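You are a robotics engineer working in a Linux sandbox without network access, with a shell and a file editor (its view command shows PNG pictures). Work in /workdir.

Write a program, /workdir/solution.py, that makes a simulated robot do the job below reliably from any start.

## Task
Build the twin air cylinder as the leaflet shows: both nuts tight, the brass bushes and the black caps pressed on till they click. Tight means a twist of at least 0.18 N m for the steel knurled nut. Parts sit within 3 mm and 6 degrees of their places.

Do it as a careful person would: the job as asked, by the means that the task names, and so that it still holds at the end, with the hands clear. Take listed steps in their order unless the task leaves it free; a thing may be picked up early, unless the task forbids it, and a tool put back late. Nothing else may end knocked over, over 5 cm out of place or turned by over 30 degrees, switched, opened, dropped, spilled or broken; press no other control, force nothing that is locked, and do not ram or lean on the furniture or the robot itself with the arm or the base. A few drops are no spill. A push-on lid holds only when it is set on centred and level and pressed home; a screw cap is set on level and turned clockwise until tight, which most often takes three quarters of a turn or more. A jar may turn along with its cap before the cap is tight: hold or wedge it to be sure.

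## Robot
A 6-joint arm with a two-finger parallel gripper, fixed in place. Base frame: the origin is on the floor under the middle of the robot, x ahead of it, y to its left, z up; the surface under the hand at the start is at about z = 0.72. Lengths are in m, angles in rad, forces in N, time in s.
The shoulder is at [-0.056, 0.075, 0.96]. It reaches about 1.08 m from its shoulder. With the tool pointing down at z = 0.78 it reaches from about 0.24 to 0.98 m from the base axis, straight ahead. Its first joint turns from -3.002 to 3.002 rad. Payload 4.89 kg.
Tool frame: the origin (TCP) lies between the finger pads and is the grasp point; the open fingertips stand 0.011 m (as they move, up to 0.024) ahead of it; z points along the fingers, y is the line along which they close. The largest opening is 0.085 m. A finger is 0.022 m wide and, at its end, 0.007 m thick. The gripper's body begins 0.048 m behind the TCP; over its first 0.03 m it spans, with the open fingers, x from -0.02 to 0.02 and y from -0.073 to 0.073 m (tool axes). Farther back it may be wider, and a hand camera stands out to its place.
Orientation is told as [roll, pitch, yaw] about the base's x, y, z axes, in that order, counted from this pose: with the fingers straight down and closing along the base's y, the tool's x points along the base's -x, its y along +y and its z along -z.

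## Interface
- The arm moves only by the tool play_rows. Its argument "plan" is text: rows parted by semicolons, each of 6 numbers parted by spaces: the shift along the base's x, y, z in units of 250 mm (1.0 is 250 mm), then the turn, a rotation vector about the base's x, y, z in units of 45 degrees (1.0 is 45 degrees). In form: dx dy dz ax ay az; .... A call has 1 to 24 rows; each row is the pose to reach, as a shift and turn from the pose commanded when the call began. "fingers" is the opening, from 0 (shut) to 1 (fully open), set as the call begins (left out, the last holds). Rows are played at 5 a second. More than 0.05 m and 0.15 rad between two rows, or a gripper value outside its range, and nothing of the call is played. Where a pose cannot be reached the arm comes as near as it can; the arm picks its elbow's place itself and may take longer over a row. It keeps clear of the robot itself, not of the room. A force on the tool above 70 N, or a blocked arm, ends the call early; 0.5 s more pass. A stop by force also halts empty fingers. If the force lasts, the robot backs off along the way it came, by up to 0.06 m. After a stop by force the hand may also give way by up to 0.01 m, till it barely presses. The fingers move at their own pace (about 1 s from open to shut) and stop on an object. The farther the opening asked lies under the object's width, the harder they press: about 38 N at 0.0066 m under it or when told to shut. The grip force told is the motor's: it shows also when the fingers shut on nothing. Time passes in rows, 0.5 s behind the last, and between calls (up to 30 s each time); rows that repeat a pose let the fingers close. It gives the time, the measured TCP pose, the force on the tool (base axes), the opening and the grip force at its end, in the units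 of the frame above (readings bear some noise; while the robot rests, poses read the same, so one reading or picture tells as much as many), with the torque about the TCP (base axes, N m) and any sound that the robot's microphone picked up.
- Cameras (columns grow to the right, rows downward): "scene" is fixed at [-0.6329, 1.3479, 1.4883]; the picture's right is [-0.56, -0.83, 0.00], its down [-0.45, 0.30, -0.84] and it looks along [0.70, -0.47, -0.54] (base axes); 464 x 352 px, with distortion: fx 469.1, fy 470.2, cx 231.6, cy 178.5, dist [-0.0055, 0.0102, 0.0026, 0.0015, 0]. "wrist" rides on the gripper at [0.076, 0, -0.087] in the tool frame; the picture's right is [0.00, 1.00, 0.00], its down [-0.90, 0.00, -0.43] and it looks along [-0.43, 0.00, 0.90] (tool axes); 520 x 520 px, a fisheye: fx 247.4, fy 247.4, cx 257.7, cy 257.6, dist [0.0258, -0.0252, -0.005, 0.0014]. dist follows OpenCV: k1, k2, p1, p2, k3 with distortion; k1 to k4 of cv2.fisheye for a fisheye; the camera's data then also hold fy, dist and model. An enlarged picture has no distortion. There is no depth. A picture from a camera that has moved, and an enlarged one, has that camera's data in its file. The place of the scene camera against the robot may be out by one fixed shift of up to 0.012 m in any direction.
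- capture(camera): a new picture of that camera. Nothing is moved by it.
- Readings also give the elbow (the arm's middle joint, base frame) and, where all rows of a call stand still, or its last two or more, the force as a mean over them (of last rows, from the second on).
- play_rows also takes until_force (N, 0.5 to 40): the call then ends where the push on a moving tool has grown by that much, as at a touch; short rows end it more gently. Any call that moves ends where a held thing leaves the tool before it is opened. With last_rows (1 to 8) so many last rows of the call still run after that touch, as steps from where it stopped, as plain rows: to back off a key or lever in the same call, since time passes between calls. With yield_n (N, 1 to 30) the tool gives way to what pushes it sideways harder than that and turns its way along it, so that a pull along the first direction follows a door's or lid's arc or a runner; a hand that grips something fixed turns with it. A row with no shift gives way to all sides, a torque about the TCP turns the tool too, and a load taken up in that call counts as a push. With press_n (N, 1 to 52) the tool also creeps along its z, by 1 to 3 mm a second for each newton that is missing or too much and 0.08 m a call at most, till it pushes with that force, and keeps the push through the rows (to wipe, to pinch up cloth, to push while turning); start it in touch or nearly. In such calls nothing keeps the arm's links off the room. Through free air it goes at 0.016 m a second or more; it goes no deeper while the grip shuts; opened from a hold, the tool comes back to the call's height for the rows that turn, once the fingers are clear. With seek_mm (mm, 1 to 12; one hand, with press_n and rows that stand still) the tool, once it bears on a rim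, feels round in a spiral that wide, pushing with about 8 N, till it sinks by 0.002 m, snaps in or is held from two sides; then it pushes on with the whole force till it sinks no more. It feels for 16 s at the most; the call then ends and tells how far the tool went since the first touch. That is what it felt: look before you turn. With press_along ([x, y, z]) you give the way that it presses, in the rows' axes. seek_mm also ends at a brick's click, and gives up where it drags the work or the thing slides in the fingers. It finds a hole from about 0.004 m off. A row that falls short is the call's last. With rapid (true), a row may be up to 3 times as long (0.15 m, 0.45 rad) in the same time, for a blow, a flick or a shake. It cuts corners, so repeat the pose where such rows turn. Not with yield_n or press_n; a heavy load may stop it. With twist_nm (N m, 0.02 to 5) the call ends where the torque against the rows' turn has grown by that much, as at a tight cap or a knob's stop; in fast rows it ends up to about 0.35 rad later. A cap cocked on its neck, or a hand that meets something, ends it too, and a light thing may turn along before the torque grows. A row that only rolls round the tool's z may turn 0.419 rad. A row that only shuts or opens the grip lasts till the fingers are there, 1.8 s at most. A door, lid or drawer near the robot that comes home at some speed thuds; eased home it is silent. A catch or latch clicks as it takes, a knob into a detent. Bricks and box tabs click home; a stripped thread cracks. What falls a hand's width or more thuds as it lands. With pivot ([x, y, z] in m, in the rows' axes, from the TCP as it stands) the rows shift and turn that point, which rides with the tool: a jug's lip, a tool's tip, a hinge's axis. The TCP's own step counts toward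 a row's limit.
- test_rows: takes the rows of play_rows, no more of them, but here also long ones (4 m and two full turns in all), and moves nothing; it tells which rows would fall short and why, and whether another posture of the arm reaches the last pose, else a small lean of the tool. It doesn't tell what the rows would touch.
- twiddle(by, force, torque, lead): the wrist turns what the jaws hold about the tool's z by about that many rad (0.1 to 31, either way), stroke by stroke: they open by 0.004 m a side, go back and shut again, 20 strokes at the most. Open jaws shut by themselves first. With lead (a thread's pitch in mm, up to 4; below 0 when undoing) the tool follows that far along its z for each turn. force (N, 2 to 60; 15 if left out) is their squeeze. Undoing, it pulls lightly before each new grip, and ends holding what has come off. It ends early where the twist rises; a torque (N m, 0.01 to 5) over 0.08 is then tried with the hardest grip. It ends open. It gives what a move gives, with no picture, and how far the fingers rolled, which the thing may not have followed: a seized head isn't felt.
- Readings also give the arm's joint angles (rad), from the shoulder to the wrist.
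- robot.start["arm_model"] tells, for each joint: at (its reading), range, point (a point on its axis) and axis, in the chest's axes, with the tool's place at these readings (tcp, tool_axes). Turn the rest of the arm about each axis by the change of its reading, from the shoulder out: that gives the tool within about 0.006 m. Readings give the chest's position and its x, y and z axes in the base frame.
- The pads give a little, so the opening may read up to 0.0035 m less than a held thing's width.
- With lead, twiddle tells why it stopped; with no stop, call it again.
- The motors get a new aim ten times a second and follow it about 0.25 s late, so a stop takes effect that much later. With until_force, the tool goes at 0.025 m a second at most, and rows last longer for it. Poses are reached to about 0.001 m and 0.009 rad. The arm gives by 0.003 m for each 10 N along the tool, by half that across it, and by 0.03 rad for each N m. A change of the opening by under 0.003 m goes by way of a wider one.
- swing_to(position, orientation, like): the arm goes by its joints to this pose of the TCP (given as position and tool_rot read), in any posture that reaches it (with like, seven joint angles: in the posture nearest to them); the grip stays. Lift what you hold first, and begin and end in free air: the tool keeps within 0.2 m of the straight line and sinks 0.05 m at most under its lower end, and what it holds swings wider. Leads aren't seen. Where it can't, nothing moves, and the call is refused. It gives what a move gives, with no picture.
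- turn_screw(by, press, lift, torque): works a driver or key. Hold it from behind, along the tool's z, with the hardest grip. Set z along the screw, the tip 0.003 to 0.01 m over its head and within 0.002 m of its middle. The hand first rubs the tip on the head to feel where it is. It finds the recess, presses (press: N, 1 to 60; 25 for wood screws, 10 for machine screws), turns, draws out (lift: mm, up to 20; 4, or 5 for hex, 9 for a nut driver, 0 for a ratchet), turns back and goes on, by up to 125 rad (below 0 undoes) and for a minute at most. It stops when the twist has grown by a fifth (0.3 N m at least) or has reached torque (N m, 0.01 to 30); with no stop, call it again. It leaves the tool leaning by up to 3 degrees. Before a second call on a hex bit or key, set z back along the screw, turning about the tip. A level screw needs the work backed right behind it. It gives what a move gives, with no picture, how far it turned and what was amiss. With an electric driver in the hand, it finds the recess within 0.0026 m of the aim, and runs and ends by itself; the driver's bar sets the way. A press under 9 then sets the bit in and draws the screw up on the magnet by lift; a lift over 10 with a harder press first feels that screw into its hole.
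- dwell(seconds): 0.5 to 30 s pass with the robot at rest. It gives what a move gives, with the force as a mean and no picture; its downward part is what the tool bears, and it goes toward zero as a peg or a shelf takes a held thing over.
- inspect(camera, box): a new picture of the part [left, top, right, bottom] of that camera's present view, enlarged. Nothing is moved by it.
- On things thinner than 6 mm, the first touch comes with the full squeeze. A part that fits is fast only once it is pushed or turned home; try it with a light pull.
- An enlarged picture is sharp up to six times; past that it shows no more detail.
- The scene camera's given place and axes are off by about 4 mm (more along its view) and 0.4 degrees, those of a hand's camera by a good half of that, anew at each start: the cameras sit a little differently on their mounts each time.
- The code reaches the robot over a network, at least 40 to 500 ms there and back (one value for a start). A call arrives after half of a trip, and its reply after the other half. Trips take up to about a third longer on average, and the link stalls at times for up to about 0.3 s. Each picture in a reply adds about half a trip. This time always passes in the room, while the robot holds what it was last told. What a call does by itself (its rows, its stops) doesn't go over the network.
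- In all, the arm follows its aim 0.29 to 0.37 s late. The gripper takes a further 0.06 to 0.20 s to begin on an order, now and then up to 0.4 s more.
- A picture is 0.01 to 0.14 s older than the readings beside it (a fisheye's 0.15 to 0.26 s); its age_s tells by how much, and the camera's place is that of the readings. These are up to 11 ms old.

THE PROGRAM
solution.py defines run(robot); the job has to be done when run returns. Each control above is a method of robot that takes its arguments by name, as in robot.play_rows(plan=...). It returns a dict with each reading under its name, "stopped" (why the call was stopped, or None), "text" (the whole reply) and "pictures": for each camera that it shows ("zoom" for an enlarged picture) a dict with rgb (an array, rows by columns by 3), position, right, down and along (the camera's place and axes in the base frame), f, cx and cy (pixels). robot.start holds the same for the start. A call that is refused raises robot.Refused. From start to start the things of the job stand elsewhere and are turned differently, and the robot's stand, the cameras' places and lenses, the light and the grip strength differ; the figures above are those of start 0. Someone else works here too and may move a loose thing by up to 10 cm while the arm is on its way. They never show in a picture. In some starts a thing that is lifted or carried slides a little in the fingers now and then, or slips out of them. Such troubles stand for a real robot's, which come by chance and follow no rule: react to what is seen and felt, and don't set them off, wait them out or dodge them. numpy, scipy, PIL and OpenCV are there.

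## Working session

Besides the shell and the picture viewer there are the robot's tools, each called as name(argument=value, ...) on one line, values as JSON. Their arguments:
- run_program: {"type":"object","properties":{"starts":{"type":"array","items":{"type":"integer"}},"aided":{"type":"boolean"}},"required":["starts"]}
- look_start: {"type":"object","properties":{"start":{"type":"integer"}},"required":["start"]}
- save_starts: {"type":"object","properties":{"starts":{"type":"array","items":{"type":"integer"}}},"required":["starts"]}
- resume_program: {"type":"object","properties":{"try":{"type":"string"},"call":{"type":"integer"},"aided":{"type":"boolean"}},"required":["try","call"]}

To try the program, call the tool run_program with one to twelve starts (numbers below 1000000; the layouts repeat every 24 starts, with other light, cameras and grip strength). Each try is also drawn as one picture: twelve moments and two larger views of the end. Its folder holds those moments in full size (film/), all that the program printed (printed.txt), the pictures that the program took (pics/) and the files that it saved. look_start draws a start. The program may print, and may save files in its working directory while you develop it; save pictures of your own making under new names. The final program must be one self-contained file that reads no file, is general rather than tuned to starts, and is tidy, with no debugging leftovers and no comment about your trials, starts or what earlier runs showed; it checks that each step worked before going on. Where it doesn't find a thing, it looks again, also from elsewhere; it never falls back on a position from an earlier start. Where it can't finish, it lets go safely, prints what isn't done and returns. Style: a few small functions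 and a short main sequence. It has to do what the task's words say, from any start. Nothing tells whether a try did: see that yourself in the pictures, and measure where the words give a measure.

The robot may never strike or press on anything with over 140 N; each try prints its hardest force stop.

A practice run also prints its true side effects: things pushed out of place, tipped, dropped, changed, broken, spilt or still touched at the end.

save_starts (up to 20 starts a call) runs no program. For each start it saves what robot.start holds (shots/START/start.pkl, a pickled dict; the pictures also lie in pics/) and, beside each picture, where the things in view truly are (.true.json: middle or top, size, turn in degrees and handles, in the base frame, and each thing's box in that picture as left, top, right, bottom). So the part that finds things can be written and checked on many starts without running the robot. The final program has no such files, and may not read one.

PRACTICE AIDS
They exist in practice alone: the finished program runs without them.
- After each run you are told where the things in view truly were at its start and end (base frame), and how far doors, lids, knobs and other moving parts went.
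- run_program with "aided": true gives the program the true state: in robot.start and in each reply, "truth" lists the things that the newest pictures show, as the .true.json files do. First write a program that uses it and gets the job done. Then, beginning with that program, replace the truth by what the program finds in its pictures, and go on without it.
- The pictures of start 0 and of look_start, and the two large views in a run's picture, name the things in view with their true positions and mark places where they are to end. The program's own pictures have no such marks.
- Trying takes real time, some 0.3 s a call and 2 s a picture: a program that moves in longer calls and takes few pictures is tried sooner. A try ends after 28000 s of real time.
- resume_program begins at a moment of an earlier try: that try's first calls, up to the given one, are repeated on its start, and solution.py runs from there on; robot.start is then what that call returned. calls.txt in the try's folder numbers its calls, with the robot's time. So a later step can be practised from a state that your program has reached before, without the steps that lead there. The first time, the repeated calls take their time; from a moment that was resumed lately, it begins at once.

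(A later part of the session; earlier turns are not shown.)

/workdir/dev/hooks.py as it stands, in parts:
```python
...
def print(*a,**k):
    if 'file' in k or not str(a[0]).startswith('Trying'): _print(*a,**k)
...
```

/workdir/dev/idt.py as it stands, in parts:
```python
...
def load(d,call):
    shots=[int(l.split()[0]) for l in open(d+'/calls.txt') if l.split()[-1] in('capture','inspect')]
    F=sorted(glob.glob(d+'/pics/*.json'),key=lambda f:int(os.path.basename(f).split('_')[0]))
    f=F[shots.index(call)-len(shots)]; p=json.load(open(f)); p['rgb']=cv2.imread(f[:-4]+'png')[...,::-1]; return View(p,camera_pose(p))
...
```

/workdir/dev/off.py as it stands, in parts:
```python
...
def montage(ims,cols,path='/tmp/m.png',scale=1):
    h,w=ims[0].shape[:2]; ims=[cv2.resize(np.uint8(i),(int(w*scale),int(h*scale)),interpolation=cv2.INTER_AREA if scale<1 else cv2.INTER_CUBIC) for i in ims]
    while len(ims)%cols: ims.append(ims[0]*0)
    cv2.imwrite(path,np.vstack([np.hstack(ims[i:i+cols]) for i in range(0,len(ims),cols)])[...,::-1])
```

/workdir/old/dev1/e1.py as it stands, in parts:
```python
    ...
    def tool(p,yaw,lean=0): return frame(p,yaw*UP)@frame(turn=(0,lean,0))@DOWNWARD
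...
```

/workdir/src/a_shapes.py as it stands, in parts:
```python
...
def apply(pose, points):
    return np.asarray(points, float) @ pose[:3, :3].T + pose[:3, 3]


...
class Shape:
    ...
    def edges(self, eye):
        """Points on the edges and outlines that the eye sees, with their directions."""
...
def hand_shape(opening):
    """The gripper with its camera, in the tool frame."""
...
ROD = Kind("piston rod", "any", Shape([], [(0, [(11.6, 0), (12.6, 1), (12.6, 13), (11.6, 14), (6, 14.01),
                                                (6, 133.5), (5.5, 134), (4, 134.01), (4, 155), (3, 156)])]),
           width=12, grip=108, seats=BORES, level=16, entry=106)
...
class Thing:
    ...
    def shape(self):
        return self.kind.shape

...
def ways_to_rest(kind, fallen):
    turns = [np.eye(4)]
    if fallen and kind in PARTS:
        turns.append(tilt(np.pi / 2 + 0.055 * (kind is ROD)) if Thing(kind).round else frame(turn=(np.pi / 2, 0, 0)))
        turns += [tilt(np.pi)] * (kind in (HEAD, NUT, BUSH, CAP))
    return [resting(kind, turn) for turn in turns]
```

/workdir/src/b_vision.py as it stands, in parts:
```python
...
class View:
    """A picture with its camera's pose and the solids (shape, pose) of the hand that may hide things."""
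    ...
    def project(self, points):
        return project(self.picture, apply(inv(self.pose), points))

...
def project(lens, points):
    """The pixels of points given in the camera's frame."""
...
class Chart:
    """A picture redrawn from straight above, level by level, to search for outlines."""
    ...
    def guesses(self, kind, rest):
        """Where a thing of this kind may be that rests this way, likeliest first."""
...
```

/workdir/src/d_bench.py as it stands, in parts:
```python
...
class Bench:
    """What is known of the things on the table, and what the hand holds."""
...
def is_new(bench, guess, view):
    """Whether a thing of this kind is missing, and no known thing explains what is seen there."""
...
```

run_program(starts=[25,26,29,31,32,33])

```text
start 25: the program ran to its end; ended at 617 s after 307 calls; force stops 0; side effects: none; picture: runs/018_start25/film.png
truly, at the start (base frame, m): cylinder base middle [0.658, 0.58, 0.785], turned 16.0 degrees; blue cylinder head middle [0.61, 0.42, 0.73], turned -46.0 degrees; red yoke middle [0.863, 0.437, 0.726], turned -1.0 degrees; cylinder barrel middle [0.372, 0.615, 0.765], turned -179.0 degrees; piston rod middle [0.435, 0.697, 0.803], turned -45.0 degrees; white stop sleeve middle [0.293, 0.409, 0.735], turned -1.0 degrees; cylinder barrel middle [0.423, 0.529, 0.765], turned -14.0 degrees; piston rod middle [0.484, 0.647, 0.803], turned -45.0 degrees; white stop sleeve middle [0.512, 0.83, 0.735], turned 20.0 degrees; steel knurled nut middle [0.872, 0.132, 0.73], turned -51.0 degrees; brass guide bush middle [0.939, 0.311, 0.732], turned -173.0 degrees; black buffer cap middle [0.616, 0.237, 0.729], turned 84.0 degrees; steel knurled nut middle [0.705, 0.192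, 0.73], turned -156.0 degrees; brass guide bush middle [0.466, 0.298, 0.732], turned -88.0 degrees; black buffer cap middle [0.633, 0.1, 0.729], turned -107.0 degrees
truly, at the end (base frame, m): cylinder base middle [0.63, 0.585, 0.785], turned 16.0 degrees; blue cylinder head middle [0.534, 0.468, 0.73], turned -47.0 degrees; red yoke middle [0.863, 0.437, 0.726], turned -1.0 degrees; cylinder barrel middle [0.602, 0.586, 0.781], turned 151.0 degrees; piston rod middle [0.386, 0.77, 0.745], turned 48.0 degrees; white stop sleeve middle [0.293, 0.409, 0.735], turned -1.0 degrees; cylinder barrel middle [0.652, 0.6, 0.781], turned 171.0 degrees; piston rod middle [0.602, 0.586, 0.814], turned -61.0 degrees; white stop sleeve middle [0.512, 0.83, 0.735], turned 20.0 degrees; steel knurled nut middle [0.872, 0.132, 0.73], turned -51.0 degrees; brass guide bush middle [0.939, 0.311, 0.732], turned -173.0 degrees; black buffer cap middle [0.616, 0.237, 0.729], turned 84.0 degrees; steel knurled nut middle [0.705, 0.192, 0.73], turned -156.0 degrees; brass guide bush middle [0.466, 0.298, 0.732], turned -88.0 degrees; black buffer cap middle [0.633, 0.1, 0.729], turned -107.0 degrees
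Stopped: not found: piston rod. Not done: piston rod, sleeve, sleeve, head, nut, nut, bush, bush, yoke, cap, cap, tightening the nuts.
troubles 3 calls 307 clock 617 cpu 284

start 26: the program ran to its end; ended at 711 s after 291 calls; force stops 0; side effects: twin piston was dropped, not set down; twin barrel was dropped, not set down; twin head was dropped, not set down; picture: runs/018_start26/film.png
truly, at the start (base frame, m): cylinder base middle [0.645, 0.275, 0.785], turned 135.0 degrees; blue cylinder head middle [0.87, 0.409, 0.73], turned -141.0 degrees; red yoke middle [0.917, 0.195, 0.726], turned 107.0 degrees; cylinder barrel middle [0.383, 0.675, 0.765], turned -1.0 degrees; piston rod middle [0.435, 0.697, 0.803], turned -45.0 degrees; white stop sleeve middle [0.542, 0.686, 0.735], turned 111.0 degrees; cylinder barrel middle [0.483, 0.506, 0.765], turned -7.0 degrees; piston rod middle [0.484, 0.647, 0.803], turned -45.0 degrees; white stop sleeve middle [0.636, 0.383, 0.735], turned 7.0 degrees; steel knurled nut middle [0.398, 0.547, 0.73], turned -13.0 degrees; brass guide bush middle [0.504, 0.424, 0.732], turned -69.0 degrees; black buffer cap middle [0.533, 0.466, 0.729], turned -28.0 degrees; steel knurled nut middle [0.78, 0.435, 0.73], turned 33.0 degrees; brass guide bush middle [0.753, 0.185, 0.732], turned -55.0 degrees; black buffer cap middle [0.678, 0.055, 0.729], turned 32.0 degrees
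truly, at the end (base frame, m): cylinder base middle [0.645, 0.275, 0.785], turned 135.0 degrees; blue cylinder head middle [0.787, 0.355, 0.749], turned -175.0 degrees; red yoke middle [0.917, 0.195, 0.726], turned 107.0 degrees; cylinder barrel middle [0.657, 0.25, 0.781], turned -46.0 degrees; piston rod middle [0.621, 0.288, 0.814], turned -75.0 degrees; white stop sleeve middle [0.603, 0.589, 0.731], turned 177.0 degrees; cylinder barrel middle [0.62, 0.287, 0.781], turned -27.0 degrees; piston rod middle [0.656, 0.25, 0.814], turned -81.0 degrees; white stop sleeve middle [0.757, 0.353, 0.735], turned 7.0 degrees; steel knurled nut middle [0.398, 0.547, 0.73], turned -13.0 degrees; brass guide bush middle [0.504, 0.424, 0.732], turned -69.0 degrees; black buffer cap middle [0.533, 0.466, 0.729], turned -28.0 degrees; steel knurled nut middle [0.78, 0.435, 0.73], turned 33.0 degrees; brass guide bush middle [0.753, 0.185, 0.732], turned -55.0 degrees; black buffer cap middle [0.678, 0.055, 0.729], turned 32.0 degrees
Stopped: not found: head. Not done: head, nut, nut, bush, bush, yoke, cap, cap, tightening the nuts.
troubles 9 calls 291 clock 711 cpu 301

start 29: the program ran to its end; ended at 1068 s after 645 calls; force stops 0; side effects: none; picture: runs/018_start29/film.png
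truly, at the start (base frame, m): cylinder base middle [0.691, 0.29, 0.785], turned -39.0 degrees; blue cylinder head middle [1.039, 0.346, 0.73], turned -112.0 degrees; red yoke middle [0.923, 0.209, 0.726], turned -41.0 degrees; cylinder barrel middle [0.433, 0.659, 0.765], turned -110.0 degrees; piston rod middle [0.647, 0.697, 0.803], turned -45.0 degrees; white stop sleeve middle [0.604, 0.528, 0.735], turned -163.0 degrees; cylinder barrel middle [0.783, 0.36, 0.765], turned 39.0 degrees; piston rod middle [0.696, 0.647, 0.803], turned -45.0 degrees; white stop sleeve middle [0.833, 0.593, 0.735], turned 12.0 degrees; steel knurled nut middle [0.721, 0.474, 0.73], turned 162.0 degrees; brass guide bush middle [0.777, 0.549, 0.732], turned 159.0 degrees; black buffer cap middle [0.899, 0.008, 0.729], turned -95.0 degrees; steel knurled nut middle [0.786, 0.161, 0.73], turned -71.0 degrees; brass guide bush middle [0.831, 0.295, 0.732], turned -170.0 degrees; black buffer cap middle [0.82, 0.122, 0.729], turned -69.0 degrees
truly, at the end (base frame, m): cylinder base middle [0.691, 0.29, 0.785], turned -39.0 degrees; blue cylinder head middle [0.697, 0.297, 0.831], turned 141.0 degrees; red yoke middle [0.697, 0.296, 0.876], turned -39.0 degrees; cylinder barrel middle [0.677, 0.313, 0.781], turned -135.0 degrees; cylinder barrel middle [0.717, 0.28, 0.781], turned 59.0 degrees; steel knurled nut middle [0.638, 0.345, 0.851], turned 49.0 degrees; brass guide bush middle [0.677, 0.313, 0.841], turned -159.0 degrees; black buffer cap middle [0.677, 0.313, 0.892], turned -74.0 degrees; steel knurled nut middle [0.756, 0.249, 0.851], turned -151.0 degrees; brass guide bush middle [0.718, 0.28, 0.841], turned -164.0 degrees; black buffer cap middle [0.718, 0.28,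 0.892], turned -48.0 degrees
The cylinder is built.
troubles 6 calls 645 clock 1068 cpu 135

start 31: the program ran to its end; ended at 357 s after 185 calls; force stops 0; side effects: none; picture: runs/018_start31/film.png
truly, at the start (base frame, m): cylinder base middle [0.648, 0.417, 0.785], turned -46.0 degrees; blue cylinder head middle [0.764, 0.226, 0.73], turned -41.0 degrees; red yoke middle [1.049, 0.253, 0.726], turned 169.0 degrees; cylinder barrel middle [0.485, 0.517, 0.765], turned -70.0 degrees; piston rod middle [0.576, 0.626, 0.803], turned -45.0 degrees; white stop sleeve middle [0.755, 0.551, 0.735], turned 117.0 degrees; cylinder barrel middle [0.468, 0.335, 0.765], turned -131.0 degrees; piston rod middle [0.626, 0.576, 0.803], turned -45.0 degrees; white stop sleeve middle [0.519, 0.601, 0.735], turned 99.0 degrees; steel knurled nut middle [0.569, 0.299, 0.73], turned 6.0 degrees; brass guide bush middle [0.776, 0.491, 0.732], turned -134.0 degrees; black buffer cap middle [0.806, 0.298, 0.729], turned 165.0 degrees; steel knurled nut middle [0.928, 0.11, 0.73], turned 35.0 degrees; brass guide bush middle [0.785, 0.391, 0.732], turned 145.0 degrees; black buffer cap middle [0.877, 0.192, 0.729], turned -123.0 degrees
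truly, at the end (base frame, m): cylinder base middle [0.648, 0.417, 0.785], turned -46.0 degrees; blue cylinder head middle [0.764, 0.226, 0.73], turned -41.0 degrees; red yoke middle [1.049, 0.253, 0.726], turned 169.0 degrees; cylinder barrel middle [0.673, 0.405, 0.781], turned -132.0 degrees; piston rod middle [0.576, 0.626, 0.803], turned -45.0 degrees; white stop sleeve middle [0.755, 0.551, 0.735], turned 117.0 degrees; cylinder barrel middle [0.637, 0.442, 0.781], turned -132.0 degrees; piston rod middle [0.723, 0.436, 0.729], turned 48.0 degrees; white stop sleeve middle [0.519, 0.601, 0.735], turned 99.0 degrees; steel knurled nut middle [0.569, 0.299, 0.73], turned 6.0 degrees; brass guide bush middle [0.776, 0.491, 0.732], turned -134.0 degrees; black buffer cap middle [0.806, 0.298, 0.729], turned 165.0 degrees; steel knurled nut middle [0.928, 0.11, 0.73], turned 35.0 degrees; brass guide bush middle [0.804, 0.363, 0.732], turned 112.0 degrees; black buffer cap middle [0.877, 0.192, 0.729], turned -123.0 degrees
Stopped: not found: piston rod. Not done: piston rod, piston rod, sleeve, sleeve, head, nut, nut, bush, bush, yoke, cap, cap, tightening the nuts.
troubles 2 calls 185 clock 357 cpu 132

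start 32: the program ran to its end; ended at 1019 s after 553 calls; force stops 0; side effects: none; picture: runs/018_start32/film.png
truly, at the start (base frame, m): cylinder base middle [0.503, 0.551, 0.785], turned -34.0 degrees; blue cylinder head middle [0.566, 0.257, 0.73], turned -47.0 degrees; red yoke middle [0.868, 0.047, 0.726], turned 22.0 degrees; cylinder barrel middle [0.632, 0.695, 0.765], turned -162.0 degrees; piston rod middle [0.505, 0.697, 0.803], turned -45.0 degrees; white stop sleeve middle [0.347, 0.546, 0.735], turned -146.0 degrees; cylinder barrel middle [0.297, 0.472, 0.765], turned -18.0 degrees; piston rod middle [0.555, 0.647, 0.803], turned -45.0 degrees; white stop sleeve middle [0.529, 0.387, 0.735], turned -5.0 degrees; steel knurled nut middle [0.634, 0.58, 0.73], turned 57.0 degrees; brass guide bush middle [0.977, 0.294, 0.732], turned -110.0 degrees; black buffer cap middle [0.663, 0.407, 0.729], turned 39.0 degrees; steel knurled nut middle [0.651, 0.485, 0.73], turned 155.0 degrees; brass guide bush middle [0.865, 0.32, 0.732], turned 26.0 degrees; black buffer cap middle [0.724, 0.285, 0.729], turned -22.0 degrees
truly, at the end (base frame, m): cylinder base middle [0.503, 0.551, 0.785], turned -34.0 degrees; blue cylinder head middle [0.508, 0.558, 0.831], turned -34.0 degrees; red yoke middle [0.508, 0.558, 0.876], turned 145.0 degrees; cylinder barrel middle [0.486, 0.573, 0.781], turned -147.0 degrees; white stop sleeve middle [0.503, 0.546, 0.759], turned -154.0 degrees; cylinder barrel middle [0.529, 0.544, 0.781], turned -21.0 degrees; white stop sleeve middle [0.478, 0.378, 0.731], turned 84.0 degrees; steel knurled nut middle [0.445, 0.6, 0.851], turned -116.0 degrees; brass guide bush middle [0.486, 0.573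, 0.841], turned -43.0 degrees; black buffer cap middle [0.529, 0.543, 0.892], turned 49.0 degrees; steel knurled nut middle [0.571, 0.516, 0.851], turned 64.0 degrees; brass guide bush middle [0.529, 0.544, 0.841], turned -74.0 degrees; black buffer cap middle [0.486, 0.573, 0.892], turned 29.0 degrees; leaflet middle [0.858, 0.708, 0.853], turned -53.0 degrees
The cylinder is built.
troubles 11 calls 553 clock 1019 cpu 166

start 33: the program ran to its end; ended at 585 s after 254 calls; force stops 0; side effects: none; picture: runs/018_start33/film.png
truly, at the start (base frame, m): cylinder base middle [0.529, 0.504, 0.785], turned 137.0 degrees; blue cylinder head middle [0.803, 0.547, 0.73], turned -158.0 degrees; red yoke middle [0.54, 0.284, 0.726], turned -2.0 degrees; cylinder barrel middle [0.16, 0.585, 0.765], turned 154.0 degrees; piston rod middle [0.293, 0.838, 0.803], turned -45.0 degrees; white stop sleeve middle [0.468, 0.659, 0.735], turned -68.0 degrees; cylinder barrel middle [0.407, 0.679, 0.765], turned 149.0 degrees; piston rod middle [0.343, 0.788, 0.803], turned -45.0 degrees; white stop sleeve middle [0.5, 0.715, 0.735], turned -114.0 degrees; steel knurled nut middle [0.662, 0.582, 0.73], turned -20.0 degrees; brass guide bush middle [0.441, 0.622, 0.732], turned 121.0 degrees; black buffer cap middle [0.687, 0.359, 0.729], turned 144.0 degrees; steel knurled nut middle [0.577, 0.615, 0.73], turned 107.0 degrees; brass guide bush middle [0.385, 0.481, 0.732], turned -153.0 degrees; black buffer cap middle [0.404, 0.419, 0.729], turned -174.0 degrees
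truly, at the end (base frame, m): cylinder base middle [0.529, 0.504, 0.785], turned 137.0 degrees; blue cylinder head middle [0.803, 0.547, 0.73], turned -158.0 degrees; red yoke middle [0.54, 0.284, 0.726], turned -2.0 degrees; cylinder barrel middle [0.542, 0.48, 0.781], turned -162.0 degrees; piston rod middle [0.293, 0.838, 0.803], turned -45.0 degrees; white stop sleeve middle [0.495, 0.636, 0.735], turned -74.0 degrees; cylinder barrel middle [0.504, 0.515, 0.781], turned 156.0 degrees; piston rod middle [0.457, 0.629, 0.729], turned 43.0 degrees; white stop sleeve middle [0.5, 0.715, 0.735], turned -114.0 degrees; steel knurled nut middle [0.662, 0.582, 0.73], turned -20.0 degrees; brass guide bush middle [0.44, 0.621, 0.732], turned 120.0 degrees; black buffer cap middle [0.687, 0.359, 0.729], turned 144.0 degrees; steel knurled nut middle [0.577, 0.615, 0.73], turned 107.0 degrees; brass guide bush middle [0.385, 0.481, 0.732], turned -153.0 degrees; black buffer cap middle [0.385, 0.395, 0.729], turned 133.0 degrees
Stopped: not found: piston rod. Not done: piston rod, piston rod, sleeve, sleeve, head, nut, nut, bush, bush, yoke, cap, cap, tightening the nuts.
troubles 3 calls 254 clock 585 cpu 172
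```

```bash
cd /workdir && ls runs/018_start25 | head -20 && cat dev/tr.sh dev/idt.py dev/mont.py && for s in 25 31 33; do echo "=== $s"; grep -n -E "DROP|TROUBLE|== STEP|adopt|  at " runs/018_start$s/log.txt | tail -14; done
```

```text
calls.txt
col.pkl
f001.jpg
f002.jpg
f003.jpg
f004.jpg
f005.jpg
f006.jpg
f007.jpg
f008.jpg
f009.jpg
f010.jpg
f011.jpg
f012.jpg
f013.jpg
f014.jpg
f015.jpg
f016.jpg
f017.jpg
f018.jpg
#!/bin/bash
# tr.sh folder before after
grep -v '> check_assembly\|> measure_hold\|> plan_grasp\|! \|> adopt' /workdir/runs/$1/log.txt | sed 's/; the commanded pose is now the measured one//; s/tilt\[0\. 0\.\]//g; s/  */ /g; s/stopped in //' | cut -c1-165 | grep -B${2:-4} -A${3:-8} TROUBLE
exec(open('/workdir/dev/off.py').read())
import collections,re
K={k.name:k for k in PARTS+(BASE,RACK)}
def load(d,call):
    shots=[int(l.split()[0]) for l in open(d+'/calls.txt') if l.split()[-1] in('capture','inspect')]
    F=sorted(glob.glob(d+'/pics/*.json'),key=lambda f:int(os.path.basename(f).split('_')[0]))
    f=F[shots.index(call)-len(shots)]; p=json.load(open(f)); p['rgb']=cv2.imread(f[:-4]+'png')[...,::-1]; return View(p,camera_pose(p))
def cases(pat):
    for d in sorted(glob.glob('/workdir/runs/'+pat)):
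        s=int(d.split('start')[1]); T=truth(s); calls={l.split()[-1]:int(l.split()[0][1:]) for l in open(d+'/log.txt') if 'see likeness' in l}
        C=pickle.load(open(d+'/col.pkl','rb')); T+=[Thing(K[c[1]],c[3]) for c in C if c[0]=='pick_up']
        for who,k,share,pose,name,rgb,ref in C:
            if who=='likeness' and name in calls: yield d,calls[name],Thing(K[k],pose),share,any(u.kind.name==k and apart(u.pose,pose)<9 and abs(slant(u.pose)-slant(pose))<.5 for u in T),name
if __name__=='__main__':
    alt={'a':Shape([], [(0, [(15, 0), (15, 90)])], drilled([0], (13.3, 0), (13.3, 90))),
         'b':Shape([], [(0, [(15, 0), (15, 90)])], drilled([0], (13, 0), (13, 90))),
         'c':Shape([], [(0, [(14.9, 0), (14.9, 90)])], drilled([0], (13.6, 0), (13.6, 90)))}
    R=collections.defaultdict(list)
    for d,call,t,share,ok,name in cases('017*'):
        if t.kind is not BARREL: R[t.kind.name,ok].append(share); continue
        v=load(d,call); R['barrel',ok].append(share)
        for a,sh in alt.items():
            u=Thing(Kind('b','any',sh),t.pose); R['barrel-'+a,ok].append(locate(u,v,slack_on_table(u,3),enough=0) or 0)
    for k in sorted(R): print(k,len(R[k]),np.sort(R[k])[:7] if k[1] else np.sort(R[k])[::-1][:7],'med %.2f'%np.median(R[k]))
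import cv2, numpy as np, sys
def mont(files, cols, out, scale=1.0):
    ims=[cv2.imread(f) if isinstance(f,str) else f for f in files]
    h=max(i.shape[0] for i in ims); w=max(i.shape[1] for i in ims)
    rows=(len(ims)+cols-1)//cols
    M=np.zeros((rows*h,cols*w,3),np.uint8)
    for k,i in enumerate(ims):
        M[(k//cols)*h:(k//cols)*h+i.shape[0],(k%cols)*w:(k%cols)*w+i.shape[1]]=i
    if scale!=1: M=cv2.resize(M,None,fx=scale,fy=scale,interpolation=cv2.INTER_AREA if scale<1 else cv2.INTER_CUBIC)
    cv2.imwrite(out,M)
if __name__=='__main__':
    mont(sys.argv[4:],int(sys.argv[2]),sys.argv[1],float(sys.argv[3]))
=== 25
130:#58 t102  TROUBLE dropped barrel
140:#66 t111        > adopt barrel
141:#66 t111          at [413.3 611.5 719.9] tilt[0. 0.] yaw0.0
175:#85 t150  == STEP fit barrel cpu54
190:#93 t166      DROP barrel 14 17 h117
194:#94 t167  TROUBLE dropped barrel
243:#169 t349        > adopt barrel
244:#169 t349          at [647.3 444.2 734.9] tilt[ 979. -205.] yaw-11.8
301:#203 t414  == STEP fit piston rod cpu201
340:#223 t449  == STEP fit piston rod cpu207
355:#231 t466      DROP piston rod 2 11 h105
359:#232 t468  TROUBLE dropped piston rod
372:#240 t481        > adopt head
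373:#240 t481          at [533.1 468.9 719.9] tilt[0. 0.] yaw132.7
=== 31
68:#25 t41        at [934.  102.9 720. ] tilt[0. 0.] yaw0.0
69:#25 t41  == STEP calibrate cpu32
96:#35 t67  == STEP bring_base_near cpu37
98:#35 t67  == STEP fit barrel cpu37
113:#43 t85      DROP barrel 6 16 h145
117:#44 t87  TROUBLE dropped barrel
128:#53 t98        > adopt barrel
129:#53 t98          at [491.  499.  735.4] tilt[-987.  163.] yaw170.6
189:#90 t171  == STEP fit barrel cpu55
223:#109 t198  == STEP fit piston rod cpu58
238:#117 t214      DROP piston rod 3 9 h111
242:#118 t215  TROUBLE dropped piston rod
255:#125 t224        > adopt bush
256:#125 t224          at [804.5 363.1 720.4] tilt[0. 0.] yaw0.0
=== 33
132:#57 t129        > adopt cap
133:#57 t129          at [384.9 394.5 720.1] tilt[0. 0.] yaw0.0
141:#66 t154        > adopt barrel
142:#66 t154          at [416.6 429.2 735.1] tilt[683. 731.] yaw47.0
222:#115 t261  == STEP fit barrel cpu77
237:#123 t279      DROP barrel 6 15 h144
241:#124 t281  TROUBLE dropped barrel
252:#135 t290        > adopt barrel
253:#135 t290          at [437.4 629.7 735.1] tilt[-474.  881.] yaw118.3
333:#184 t400  == STEP fit piston rod cpu100
348:#192 t420      DROP piston rod 4 17 h145
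352:#193 t422  TROUBLE dropped piston rod
361:#198 t428        > adopt sleeve
362:#198 t428          at [495.7 636.  720.1] tilt[0. 0.] yaw0.0
```

View /workdir/runs/018_start31/film.png

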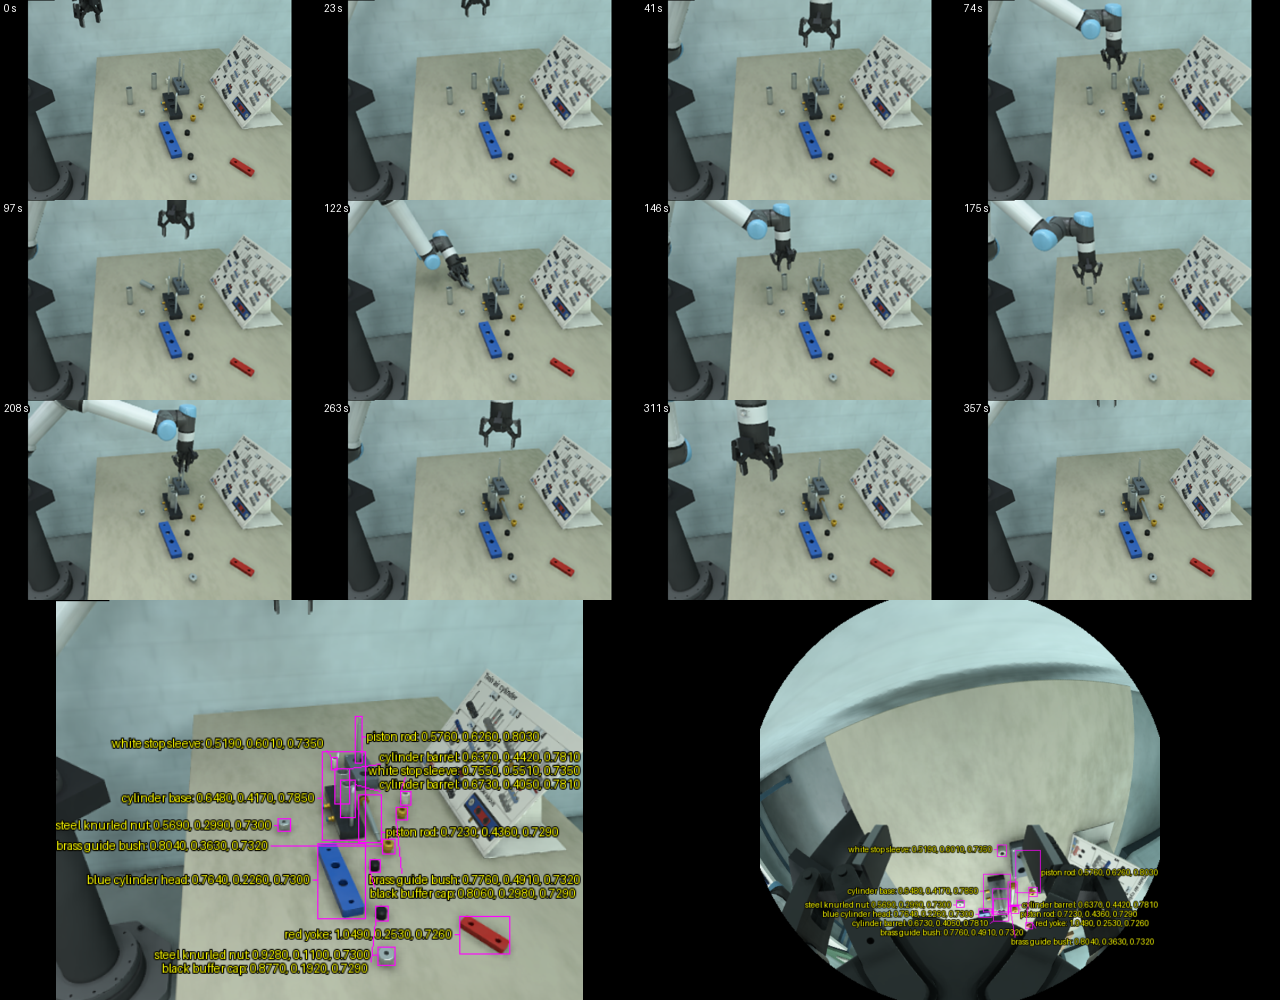

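```bash
cd /workdir && sed -n 242,330p runs/018_start31/log.txt | cut -c1-170; ls runs/018_start31/pics | tail -70 | grep png | tr '\n' ' '; cat dev/off.py
```

```text
#118 t215  TROUBLE dropped piston rod
#118 t215  > recover
#119 t217    . play 1 {'fingers': 0.281} [672.6 404.4 994.3] j-1.94 F [-0.01, 0.05, 0.01] Tz -0.03 w24.4  
#120 t218    . play 1  [ 672.   403.9 1000.9] j-1.94 F [0.0, 0.4, 0.1] Tz -0.04 w24.4  
#120 t218    > look_on_guide piston rod-26
#121 t218      . play 1  [ 672.   404.  1000.8] j-1.94 F [0.46, -0.27, -0.16] Tz 0.01 w24.4  
#122 t218      see look_on_guide piston rod 0.46 [676.5 403.8 812.6] tilt[0. 0.] yaw134.2 d [ 3.4 -1.3  0.1]  f037
#122 t218    > search
#123 t224      . play 6 {'fingers': 1.0} [ 632.6  464.1 1069.9] j-1.66 F [-0.75, 0.25, 0.62] Tz -0.01 w85.4  
#123 t224      > scan
#124 t224        see review bush 0.27 [787.8 395.8 720.4] tilt[0. 0.] yaw0.0 d [1.8 4.1 0. ]  
#125 t224        see likeness bush 0.96 [804.5 363.1 720.4] tilt[0. 0.] yaw0.0 d [-2.8  0.   0. ] True f038
#125 t224        see likeness bush 0.55 [807.8 362.3 744.4] tilt[0. 0.] yaw0.0 d [ 0.6 -0.8  0. ] True f039
#125 t224        > adopt bush
#125 t224          at [804.5 363.1 720.4] tilt[0. 0.] yaw0.0
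#128 t224        see scan_rack piston rod 0.10 [626.5 578.2 725.4] tilt[0. 0.] yaw135.0 d [0.1 1.7 0. ]  f040
#129 t236      . play 12 {'fingers': 1.0} [ 719.8  480.4 1070.8] j-0.44 F [0.28, 0.2, 0.04] Tz 0.0 w85.4  
#129 t236      > scan
#132 t236        see scan_rack piston rod 0.12 [626.5 577.3 725.4] tilt[0. 0.] yaw135.0 d [-0.   0.8  0. ]  f041
#133 t245      . play 17 {'fingers': 1.0} [ 650.5  284.8 1070.6] j1.25 F [-0.08, -0.48, 0.1] Tz 0.04 w85.4  
#133 t245      > scan
#136 t254      . play 23 {'fingers': 1.0} [ 789.9  142.6 1070.3] j-1.66 F [0.15, -0.11, 0.03] Tz -0.02 w85.4  
#136 t254      > scan
#138 t259      . play 9 {'fingers': 1.0} [ 715.9  353.7 1071.1] j-1.66 F [0.02, 0.34, 0.21] Tz 0.01 w85.4  
#138 t259      > scan
#142 t266      . play 9 {'fingers': 1.0} [ 579.1  530.1 1071.4] j-1.65 F [-0.41, 0.31, -0.02] Tz -0.02 w85.4  
#142 t266      > scan
#145 t266        see scan_rack piston rod 0.12 [630.3 573.5 725.4] tilt[0. 0.] yaw135.0 d [ 3.8 -2.9  0. ]  f042
#146 t274      . play 9 {'fingers': 1.0} [ 401.3  660.3 1069.8] j-1.65 F [-0.57, 0.85, 0.46] Tz 0.0 w85.4  
#146 t274      > scan
#148 t274        see likeness piston rod 0.54 [571.5 625.9 750.4] tilt[0. 0.] yaw0.0 d [ 3.5 -0.   0. ] True f043
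#149 t274        see scan_rack piston rod 0.06 [626.2 578.  725.4] tilt[0. 0.] yaw135.0 d [-0.3  1.6  0. ]  f044
#150 t281      . play 9 {'fingers': 1.0} [ 191.3  731.3 1069.1] j-1.66 F [-0.14, 0.12, 0.14] Tz -0.01 w85.4  
#150 t281      > scan
#152 t289      . play 24 {'fingers': 1.0} [ 177.6  614.1 1071. ] j1.24 F [0.1, 0.06, 0.02] Tz -0.02 w85.4  
#152 t289      > scan
#154 t294      . play 8 {'fingers': 1.0} [ 363.3  545.3 1070.6] j1.24 F [0.64, -0.29, 0.27] Tz -0.05 w85.4  
#154 t294      > scan
#156 t299      . play 8 {'fingers': 1.0} [ 519.1  421.2 1069.8] j1.24 F [0.45, -0.47, -0.08] Tz -0.02 w85.4  
#156 t299      > scan
#159 t299        see scan_rack piston rod 0.00 [626.5 576.4 725.4] tilt[0. 0.] yaw135.0 d [0. 0. 0.]  f045
#160 t305      . play 8 {'fingers': 1.0} [ 632.3  255.5 1068.3] j1.24 F [0.6, -0.49, 0.21] Tz -0.01 w85.4  
#160 t305      > scan
#162 t305        see likeness piston rod 0.92 [910.4 604.2 733.7] tilt[ 696. -716.] yaw-45.8 d [ 3.5 -2.   0. ] True f046
#163 t311      . play 8 {'fingers': 1.0} [ 681.6   64.1 1068.5] j1.24 F [0.01, -0.72, -0.05] Tz 0.0 w85.4  
#163 t311      > scan
#165 t316      . play 8 {'fingers': 1.0} [ 670.4 -135.  1069.5] j1.24 F [0.05, -0.82, 0.26] Tz 0.02 w85.4  
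#165 t316      > scan
#167 t321      . play 9 {'fingers': 1.0} [ 868.   -50.7 1069.5] j2.17 F [0.6, 0.45, 0.67] Tz -0.01 w85.4  
#167 t321      > scan
#170 t326      . play 9 {'fingers': 1.0} [ 849.1  174.3 1069.8] j2.18 F [-0.08, 0.66, -0.14] Tz -0.01 w85.4  
#170 t326      > scan
#172 t332      . play 9 {'fingers': 1.0} [ 770.6  386.1 1068.4] j2.17 F [-0.34, 0.82, 0.43] Tz -0.02 w85.4  
#172 t332      > scan
#175 t332        see scan_rack piston rod 0.18 [625.3 576.3 725.4] tilt[0. 0.] yaw135.0 d [-1.2 -0.2  0. ]  f047
#176 t340      . play 9 {'fingers': 1.0} [ 634.9  566.2 1069.5] j2.17 F [-0.17, 0.43, 0.02] Tz 0.0 w85.4  
#176 t340      > scan
#178 t340        see scan_rack piston rod 0.14 [629.5 578.3 725.4] tilt[0. 0.] yaw135.0 d [3.  1.8 0. ]  f048
#179 t346      . play 9 {'fingers': 1.0} [ 456.5  702.9 1069.6] j2.17 F [-0.42, 0.4, 0.18] Tz -0.03 w85.4  
#179 t346      > scan
#181 t352      . play 9 {'fingers': 1.0} [ 248.   786.3 1070.2] j2.17 F [-0.49, 0.2, 0.11] Tz 0.01 w85.4  
#181 t352      > scan
#183 t352      ! search NotFound('not found: piston rod')
#183 t352    ! recover NotFound('not found: piston rod')
#183 t352  > withdraw
#184 t356    . play 1 {'fingers': 1.0} [ 248.   786.3 1070.2] j2.17 F [-0.04, 0.03, 0.28] Tz 0.0 w85.4  
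#185 t357    . play 1  [ 248.6  785.2 1074.4] j2.17 F [-0.5, 0.2, -1.3] Tz 0.04 w85.4  
158_zoom.png 159_zoom.png 161_wrist.png 162_zoom.png 165_wrist.png 167_wrist.png 168_zoom.png 170_zoom.png 172_wrist.png 173_zoom.png 174_zoom.png 176_wrist.png 177_zoom.png 178_zoom.png 181_wrist.png 183_wrist.png 186_wrist.png 188_wrist.png 189_zoom.png 190_zoom.png 192_wrist.png 193_zoom.png 196_wrist.png 198_wrist.png 200_wrist.png 201_zoom.png 203_wrist.png 206_wrist.png 207_zoom.png 208_zoom.png 210_wrist.png 211_zoom.png 213_wrist.png 216_wrist.png 217_zoom.png import os,sys,glob,json,pickle,time
os.environ['OMP_NUM_THREADS']='1'
for _f in sorted(glob.glob('/workdir/src/*.py')): exec(compile(open(_f).read(),_f,'exec'))
np.set_printoptions(precision=2,suppress=True,linewidth=200)
KN={k.name.split()[-1]:k for k in PARTS+(BASE,)}
def truth(s):
    T={}
    for f in glob.glob(f'/workdir/shots/{s%24}/pics/*.true.json'):
        J=json.load(open(f)); J=J if isinstance(J,list) else J['things']
        for t in J: T[(t['name'],tuple(t['centre']))]=t
    out=[]
    for t in T.values():
        k=t['name'].split()[-1]; y=np.radians(t['yaw'])
        if k in KN and k!='leaflet': out.append(Thing(KN[k],frame(np.r_[t['centre'][:2],t['foot_top_z'][0]]*1000,y*UP)@frame((0,9*(k=='base'),0))))
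    a,b=[t.pose[:3,3] for t in out if t.kind is ROD]
    out.append(Thing(RACK,frame(np.r_[(a+b)[:2]/2,720],np.arctan2(*(a-b)[1::-1])*UP)))
    return out
def start_of(s): return pickle.load(open(f'/workdir/shots/{s}/start.pkl','rb'))
def survey_views(s):
    S,log=pickle.load(open(f'/workdir/runs/015_start{s}/log.pkl','rb'))
    return [View(p,pose@m,[(hand_shape(86),pose)]) for p,pose,m,*_ in log]
def montage(ims,cols,path='/tmp/m.png',scale=1):
    h,w=ims[0].shape[:2]; ims=[cv2.resize(np.uint8(i),(int(w*scale),int(h*scale)),interpolation=cv2.INTER_AREA if scale<1 else cv2.INTER_CUBIC) for i in ims]
    while len(ims)%cols: ims.append(ims[0]*0)
    cv2.imwrite(path,np.vstack([np.hstack(ims[i:i+cols]) for i in range(0,len(ims),cols)])[...,::-1])
```

```bash
cd /workdir && cat > /tmp/v.py <<'E'
exec(open('/workdir/dev/idt.py').read().split("if __name__")[0])
import sys
d='/workdir/runs/'+sys.argv[1]
ims=[]
for c in sys.argv[2:]:
    v=load(d,int(c)); im=cv2.resize(np.ascontiguousarray(v.picture['rgb']),(520,520)); cv2.putText(im,c,(5,22),0,.7,(255,0,255),2); ims.append(im)
montage(ims,3)
E
python3 /tmp/v.py 018_start31 124 126 127 130 131 162
```

```text
(no output)
```

View /tmp/m.png

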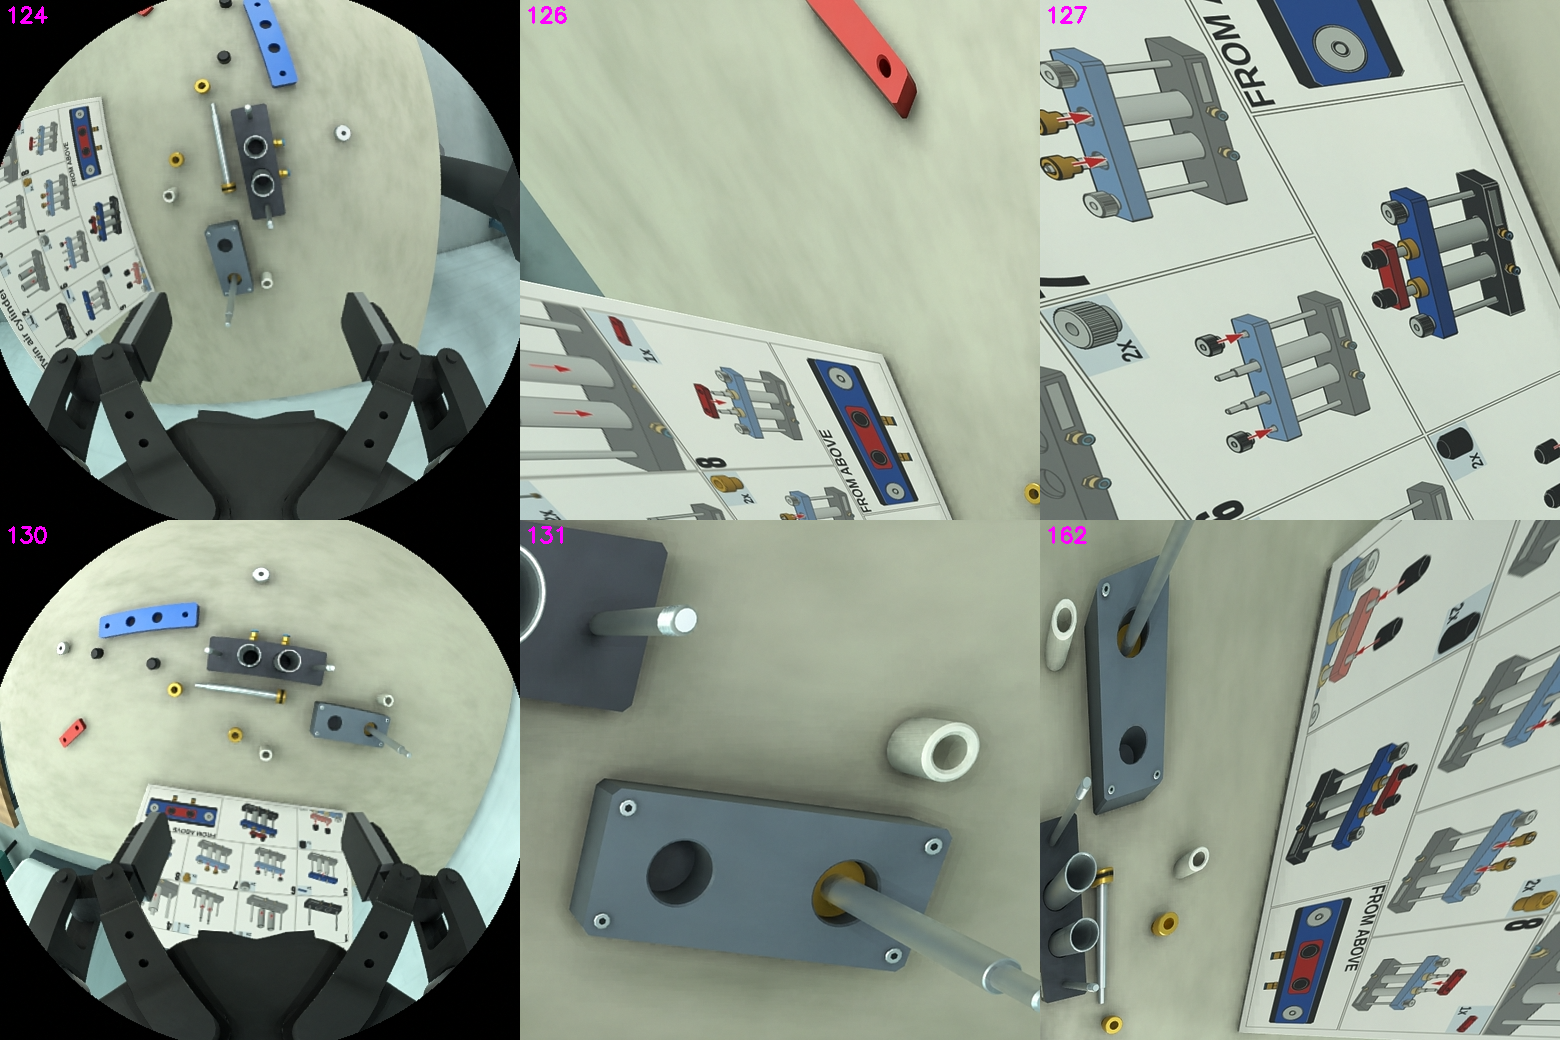

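```bash
cd /workdir && cat > dev/rp.py <<'E'
exec(open('/workdir/dev/idt.py').read().split("if __name__")[0])
class FakeRobot:
    def __init__(s,start): s.start=start
def things_of(b): return [b.leaflet,b.base,b.rack,*b.parts]
def bench_at(run,call):
    start,states=pickle.load(open(f'/workdir/runs/{run}/state.pkl','rb'))
    b=Bench(FakeRobot(start)); d,a,T,h=pickle.loads(states[max(c for c in states if c<=call)]); vars(b).update(d); vars(b.arm).update(a)
    for t,v in zip(things_of(b),T): vars(t).update(v)
    b.held=None if h is None else things_of(b)[h]
    b.told=Bench(FakeRobot(start)).arm.mount
    return b
def view_at(b,run,call,opening=86):
    v=load('/workdir/runs/'+run,call); tool=v.pose@inv(b.told)
    return View(v.picture,tool@b.arm.mount,[(hand_shape(opening),tool)])
def draw(v,things,size=780,others=()):
    im=np.ascontiguousarray(v.picture['rgb']); k=size/im.shape[0]; im=cv2.resize(im,None,fx=k,fy=k,interpolation=cv2.INTER_CUBIC)
    for t,c in zip(things,[(255,0,0),(0,120,255),(0,200,0),(255,0,255)]*9):
        P=v.edges(t,others)[0]
        if len(P):
            for u in v.project(apply(t.pose,P)): cv2.circle(im,tuple(np.int32(((u+.5)*k-.5)*8)),7,c,-1,cv2.LINE_AA,3)
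    return im
E
cat > /tmp/t.py <<'E'
exec(open('/workdir/dev/rp.py').read())
ims=[]
for run,c0,calls in (('018_start31',118,(124,130)),('018_start33',193,(197,)),('018_start25',232,(236,))):
  b=bench_at(run,c0); t=b.held; b.held=None; t.known=False
  for c in calls:
    try: v=view_at(b,run,c)
    except Exception as e: print(e); continue
    ch=Chart(v,np.r_[v.pose[:2,3],b.table],408)
    t0=time.time(); G=ch.guesses(ROD,ways_to_rest(ROD,True)[1]); print(run,c,time.time()-t0,len(G))
    for s,g in G[:12]: print('  %.2f'%s,g.middle,g.pose[:3,2],bool(is_new(b,g,v)))
    ims.append(draw(v,[g for s,g in G[:12]]))
montage(ims,2)
E
python3 /tmp/t.py; sed -n 359,372p runs/018_start25/log.txt | cut -c1-150
```

```text
018_start31 124 1.1748788356781006 4
  0.61 [1007.92  557.81  729.41] [-0.38  0.92 -0.05] True
  0.60 [965.92 536.81 729.41] [-0.55  0.84 -0.05] False
  0.49 [584.92 578.81 729.41] [-0.84  0.53 -0.05] False
  0.48 [920.92 611.81 729.41] [ 0.6   0.8  -0.05] True
018_start31 130 1.222001075744629 0
018_start33 197 1.1628918647766113 1
  0.49 [747.6  766.77 729.12] [ 0.9  -0.43 -0.05] False
236 is not in list
#232 t468  TROUBLE dropped piston rod
#232 t468  > recover
#233 t469    . play 1 {'fingers': 0.281} [620.5 614.7 987.8] j0.62 F [0.49, 0.17, -0.02] Tz 0.0 w24.1  
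#234 t470    . play 1  [620.7 614.4 993.3] j0.62 F [-0.5, -0.1, 0.3] Tz 0.0 w24.1  
#234 t470    > look_on_guide piston rod+26
#235 t472      . play 6  [688.1 601.3 935.2] j0.61 F [0.17, 0.06, -0.22] Tz 0.01 w24.1  
#236 t472      . play 1  [688.  601.3 935.2] j0.61 F [-0.32, 0.21, 0.12] Tz -0.02 w24.1  
#237 t472    > search
#238 t481      . play 20 {'fingers': 1.0} [ 581.8  629.7 1069.6] j-1.65 F [-0.02, 0.08, 0.04] Tz 0.0 w85.2  
#238 t481      > scan
#239 t481        see review head 0.16 [598.6 424.  719.9] tilt[0. 0.] yaw144.3 d [-10.6   2.9   0. ]  
#240 t481        see likeness head 0.89 [533.1 468.9 719.9] tilt[0. 0.] yaw132.7 d [-0.3  0.5  0. ] True f063
#240 t481        see likeness head 0.54 [533.  469.  739.9] tilt[-0.  0.] yaw90.0 d [-0.4  0.6  0. ] True f064
#240 t481        > adopt head
```

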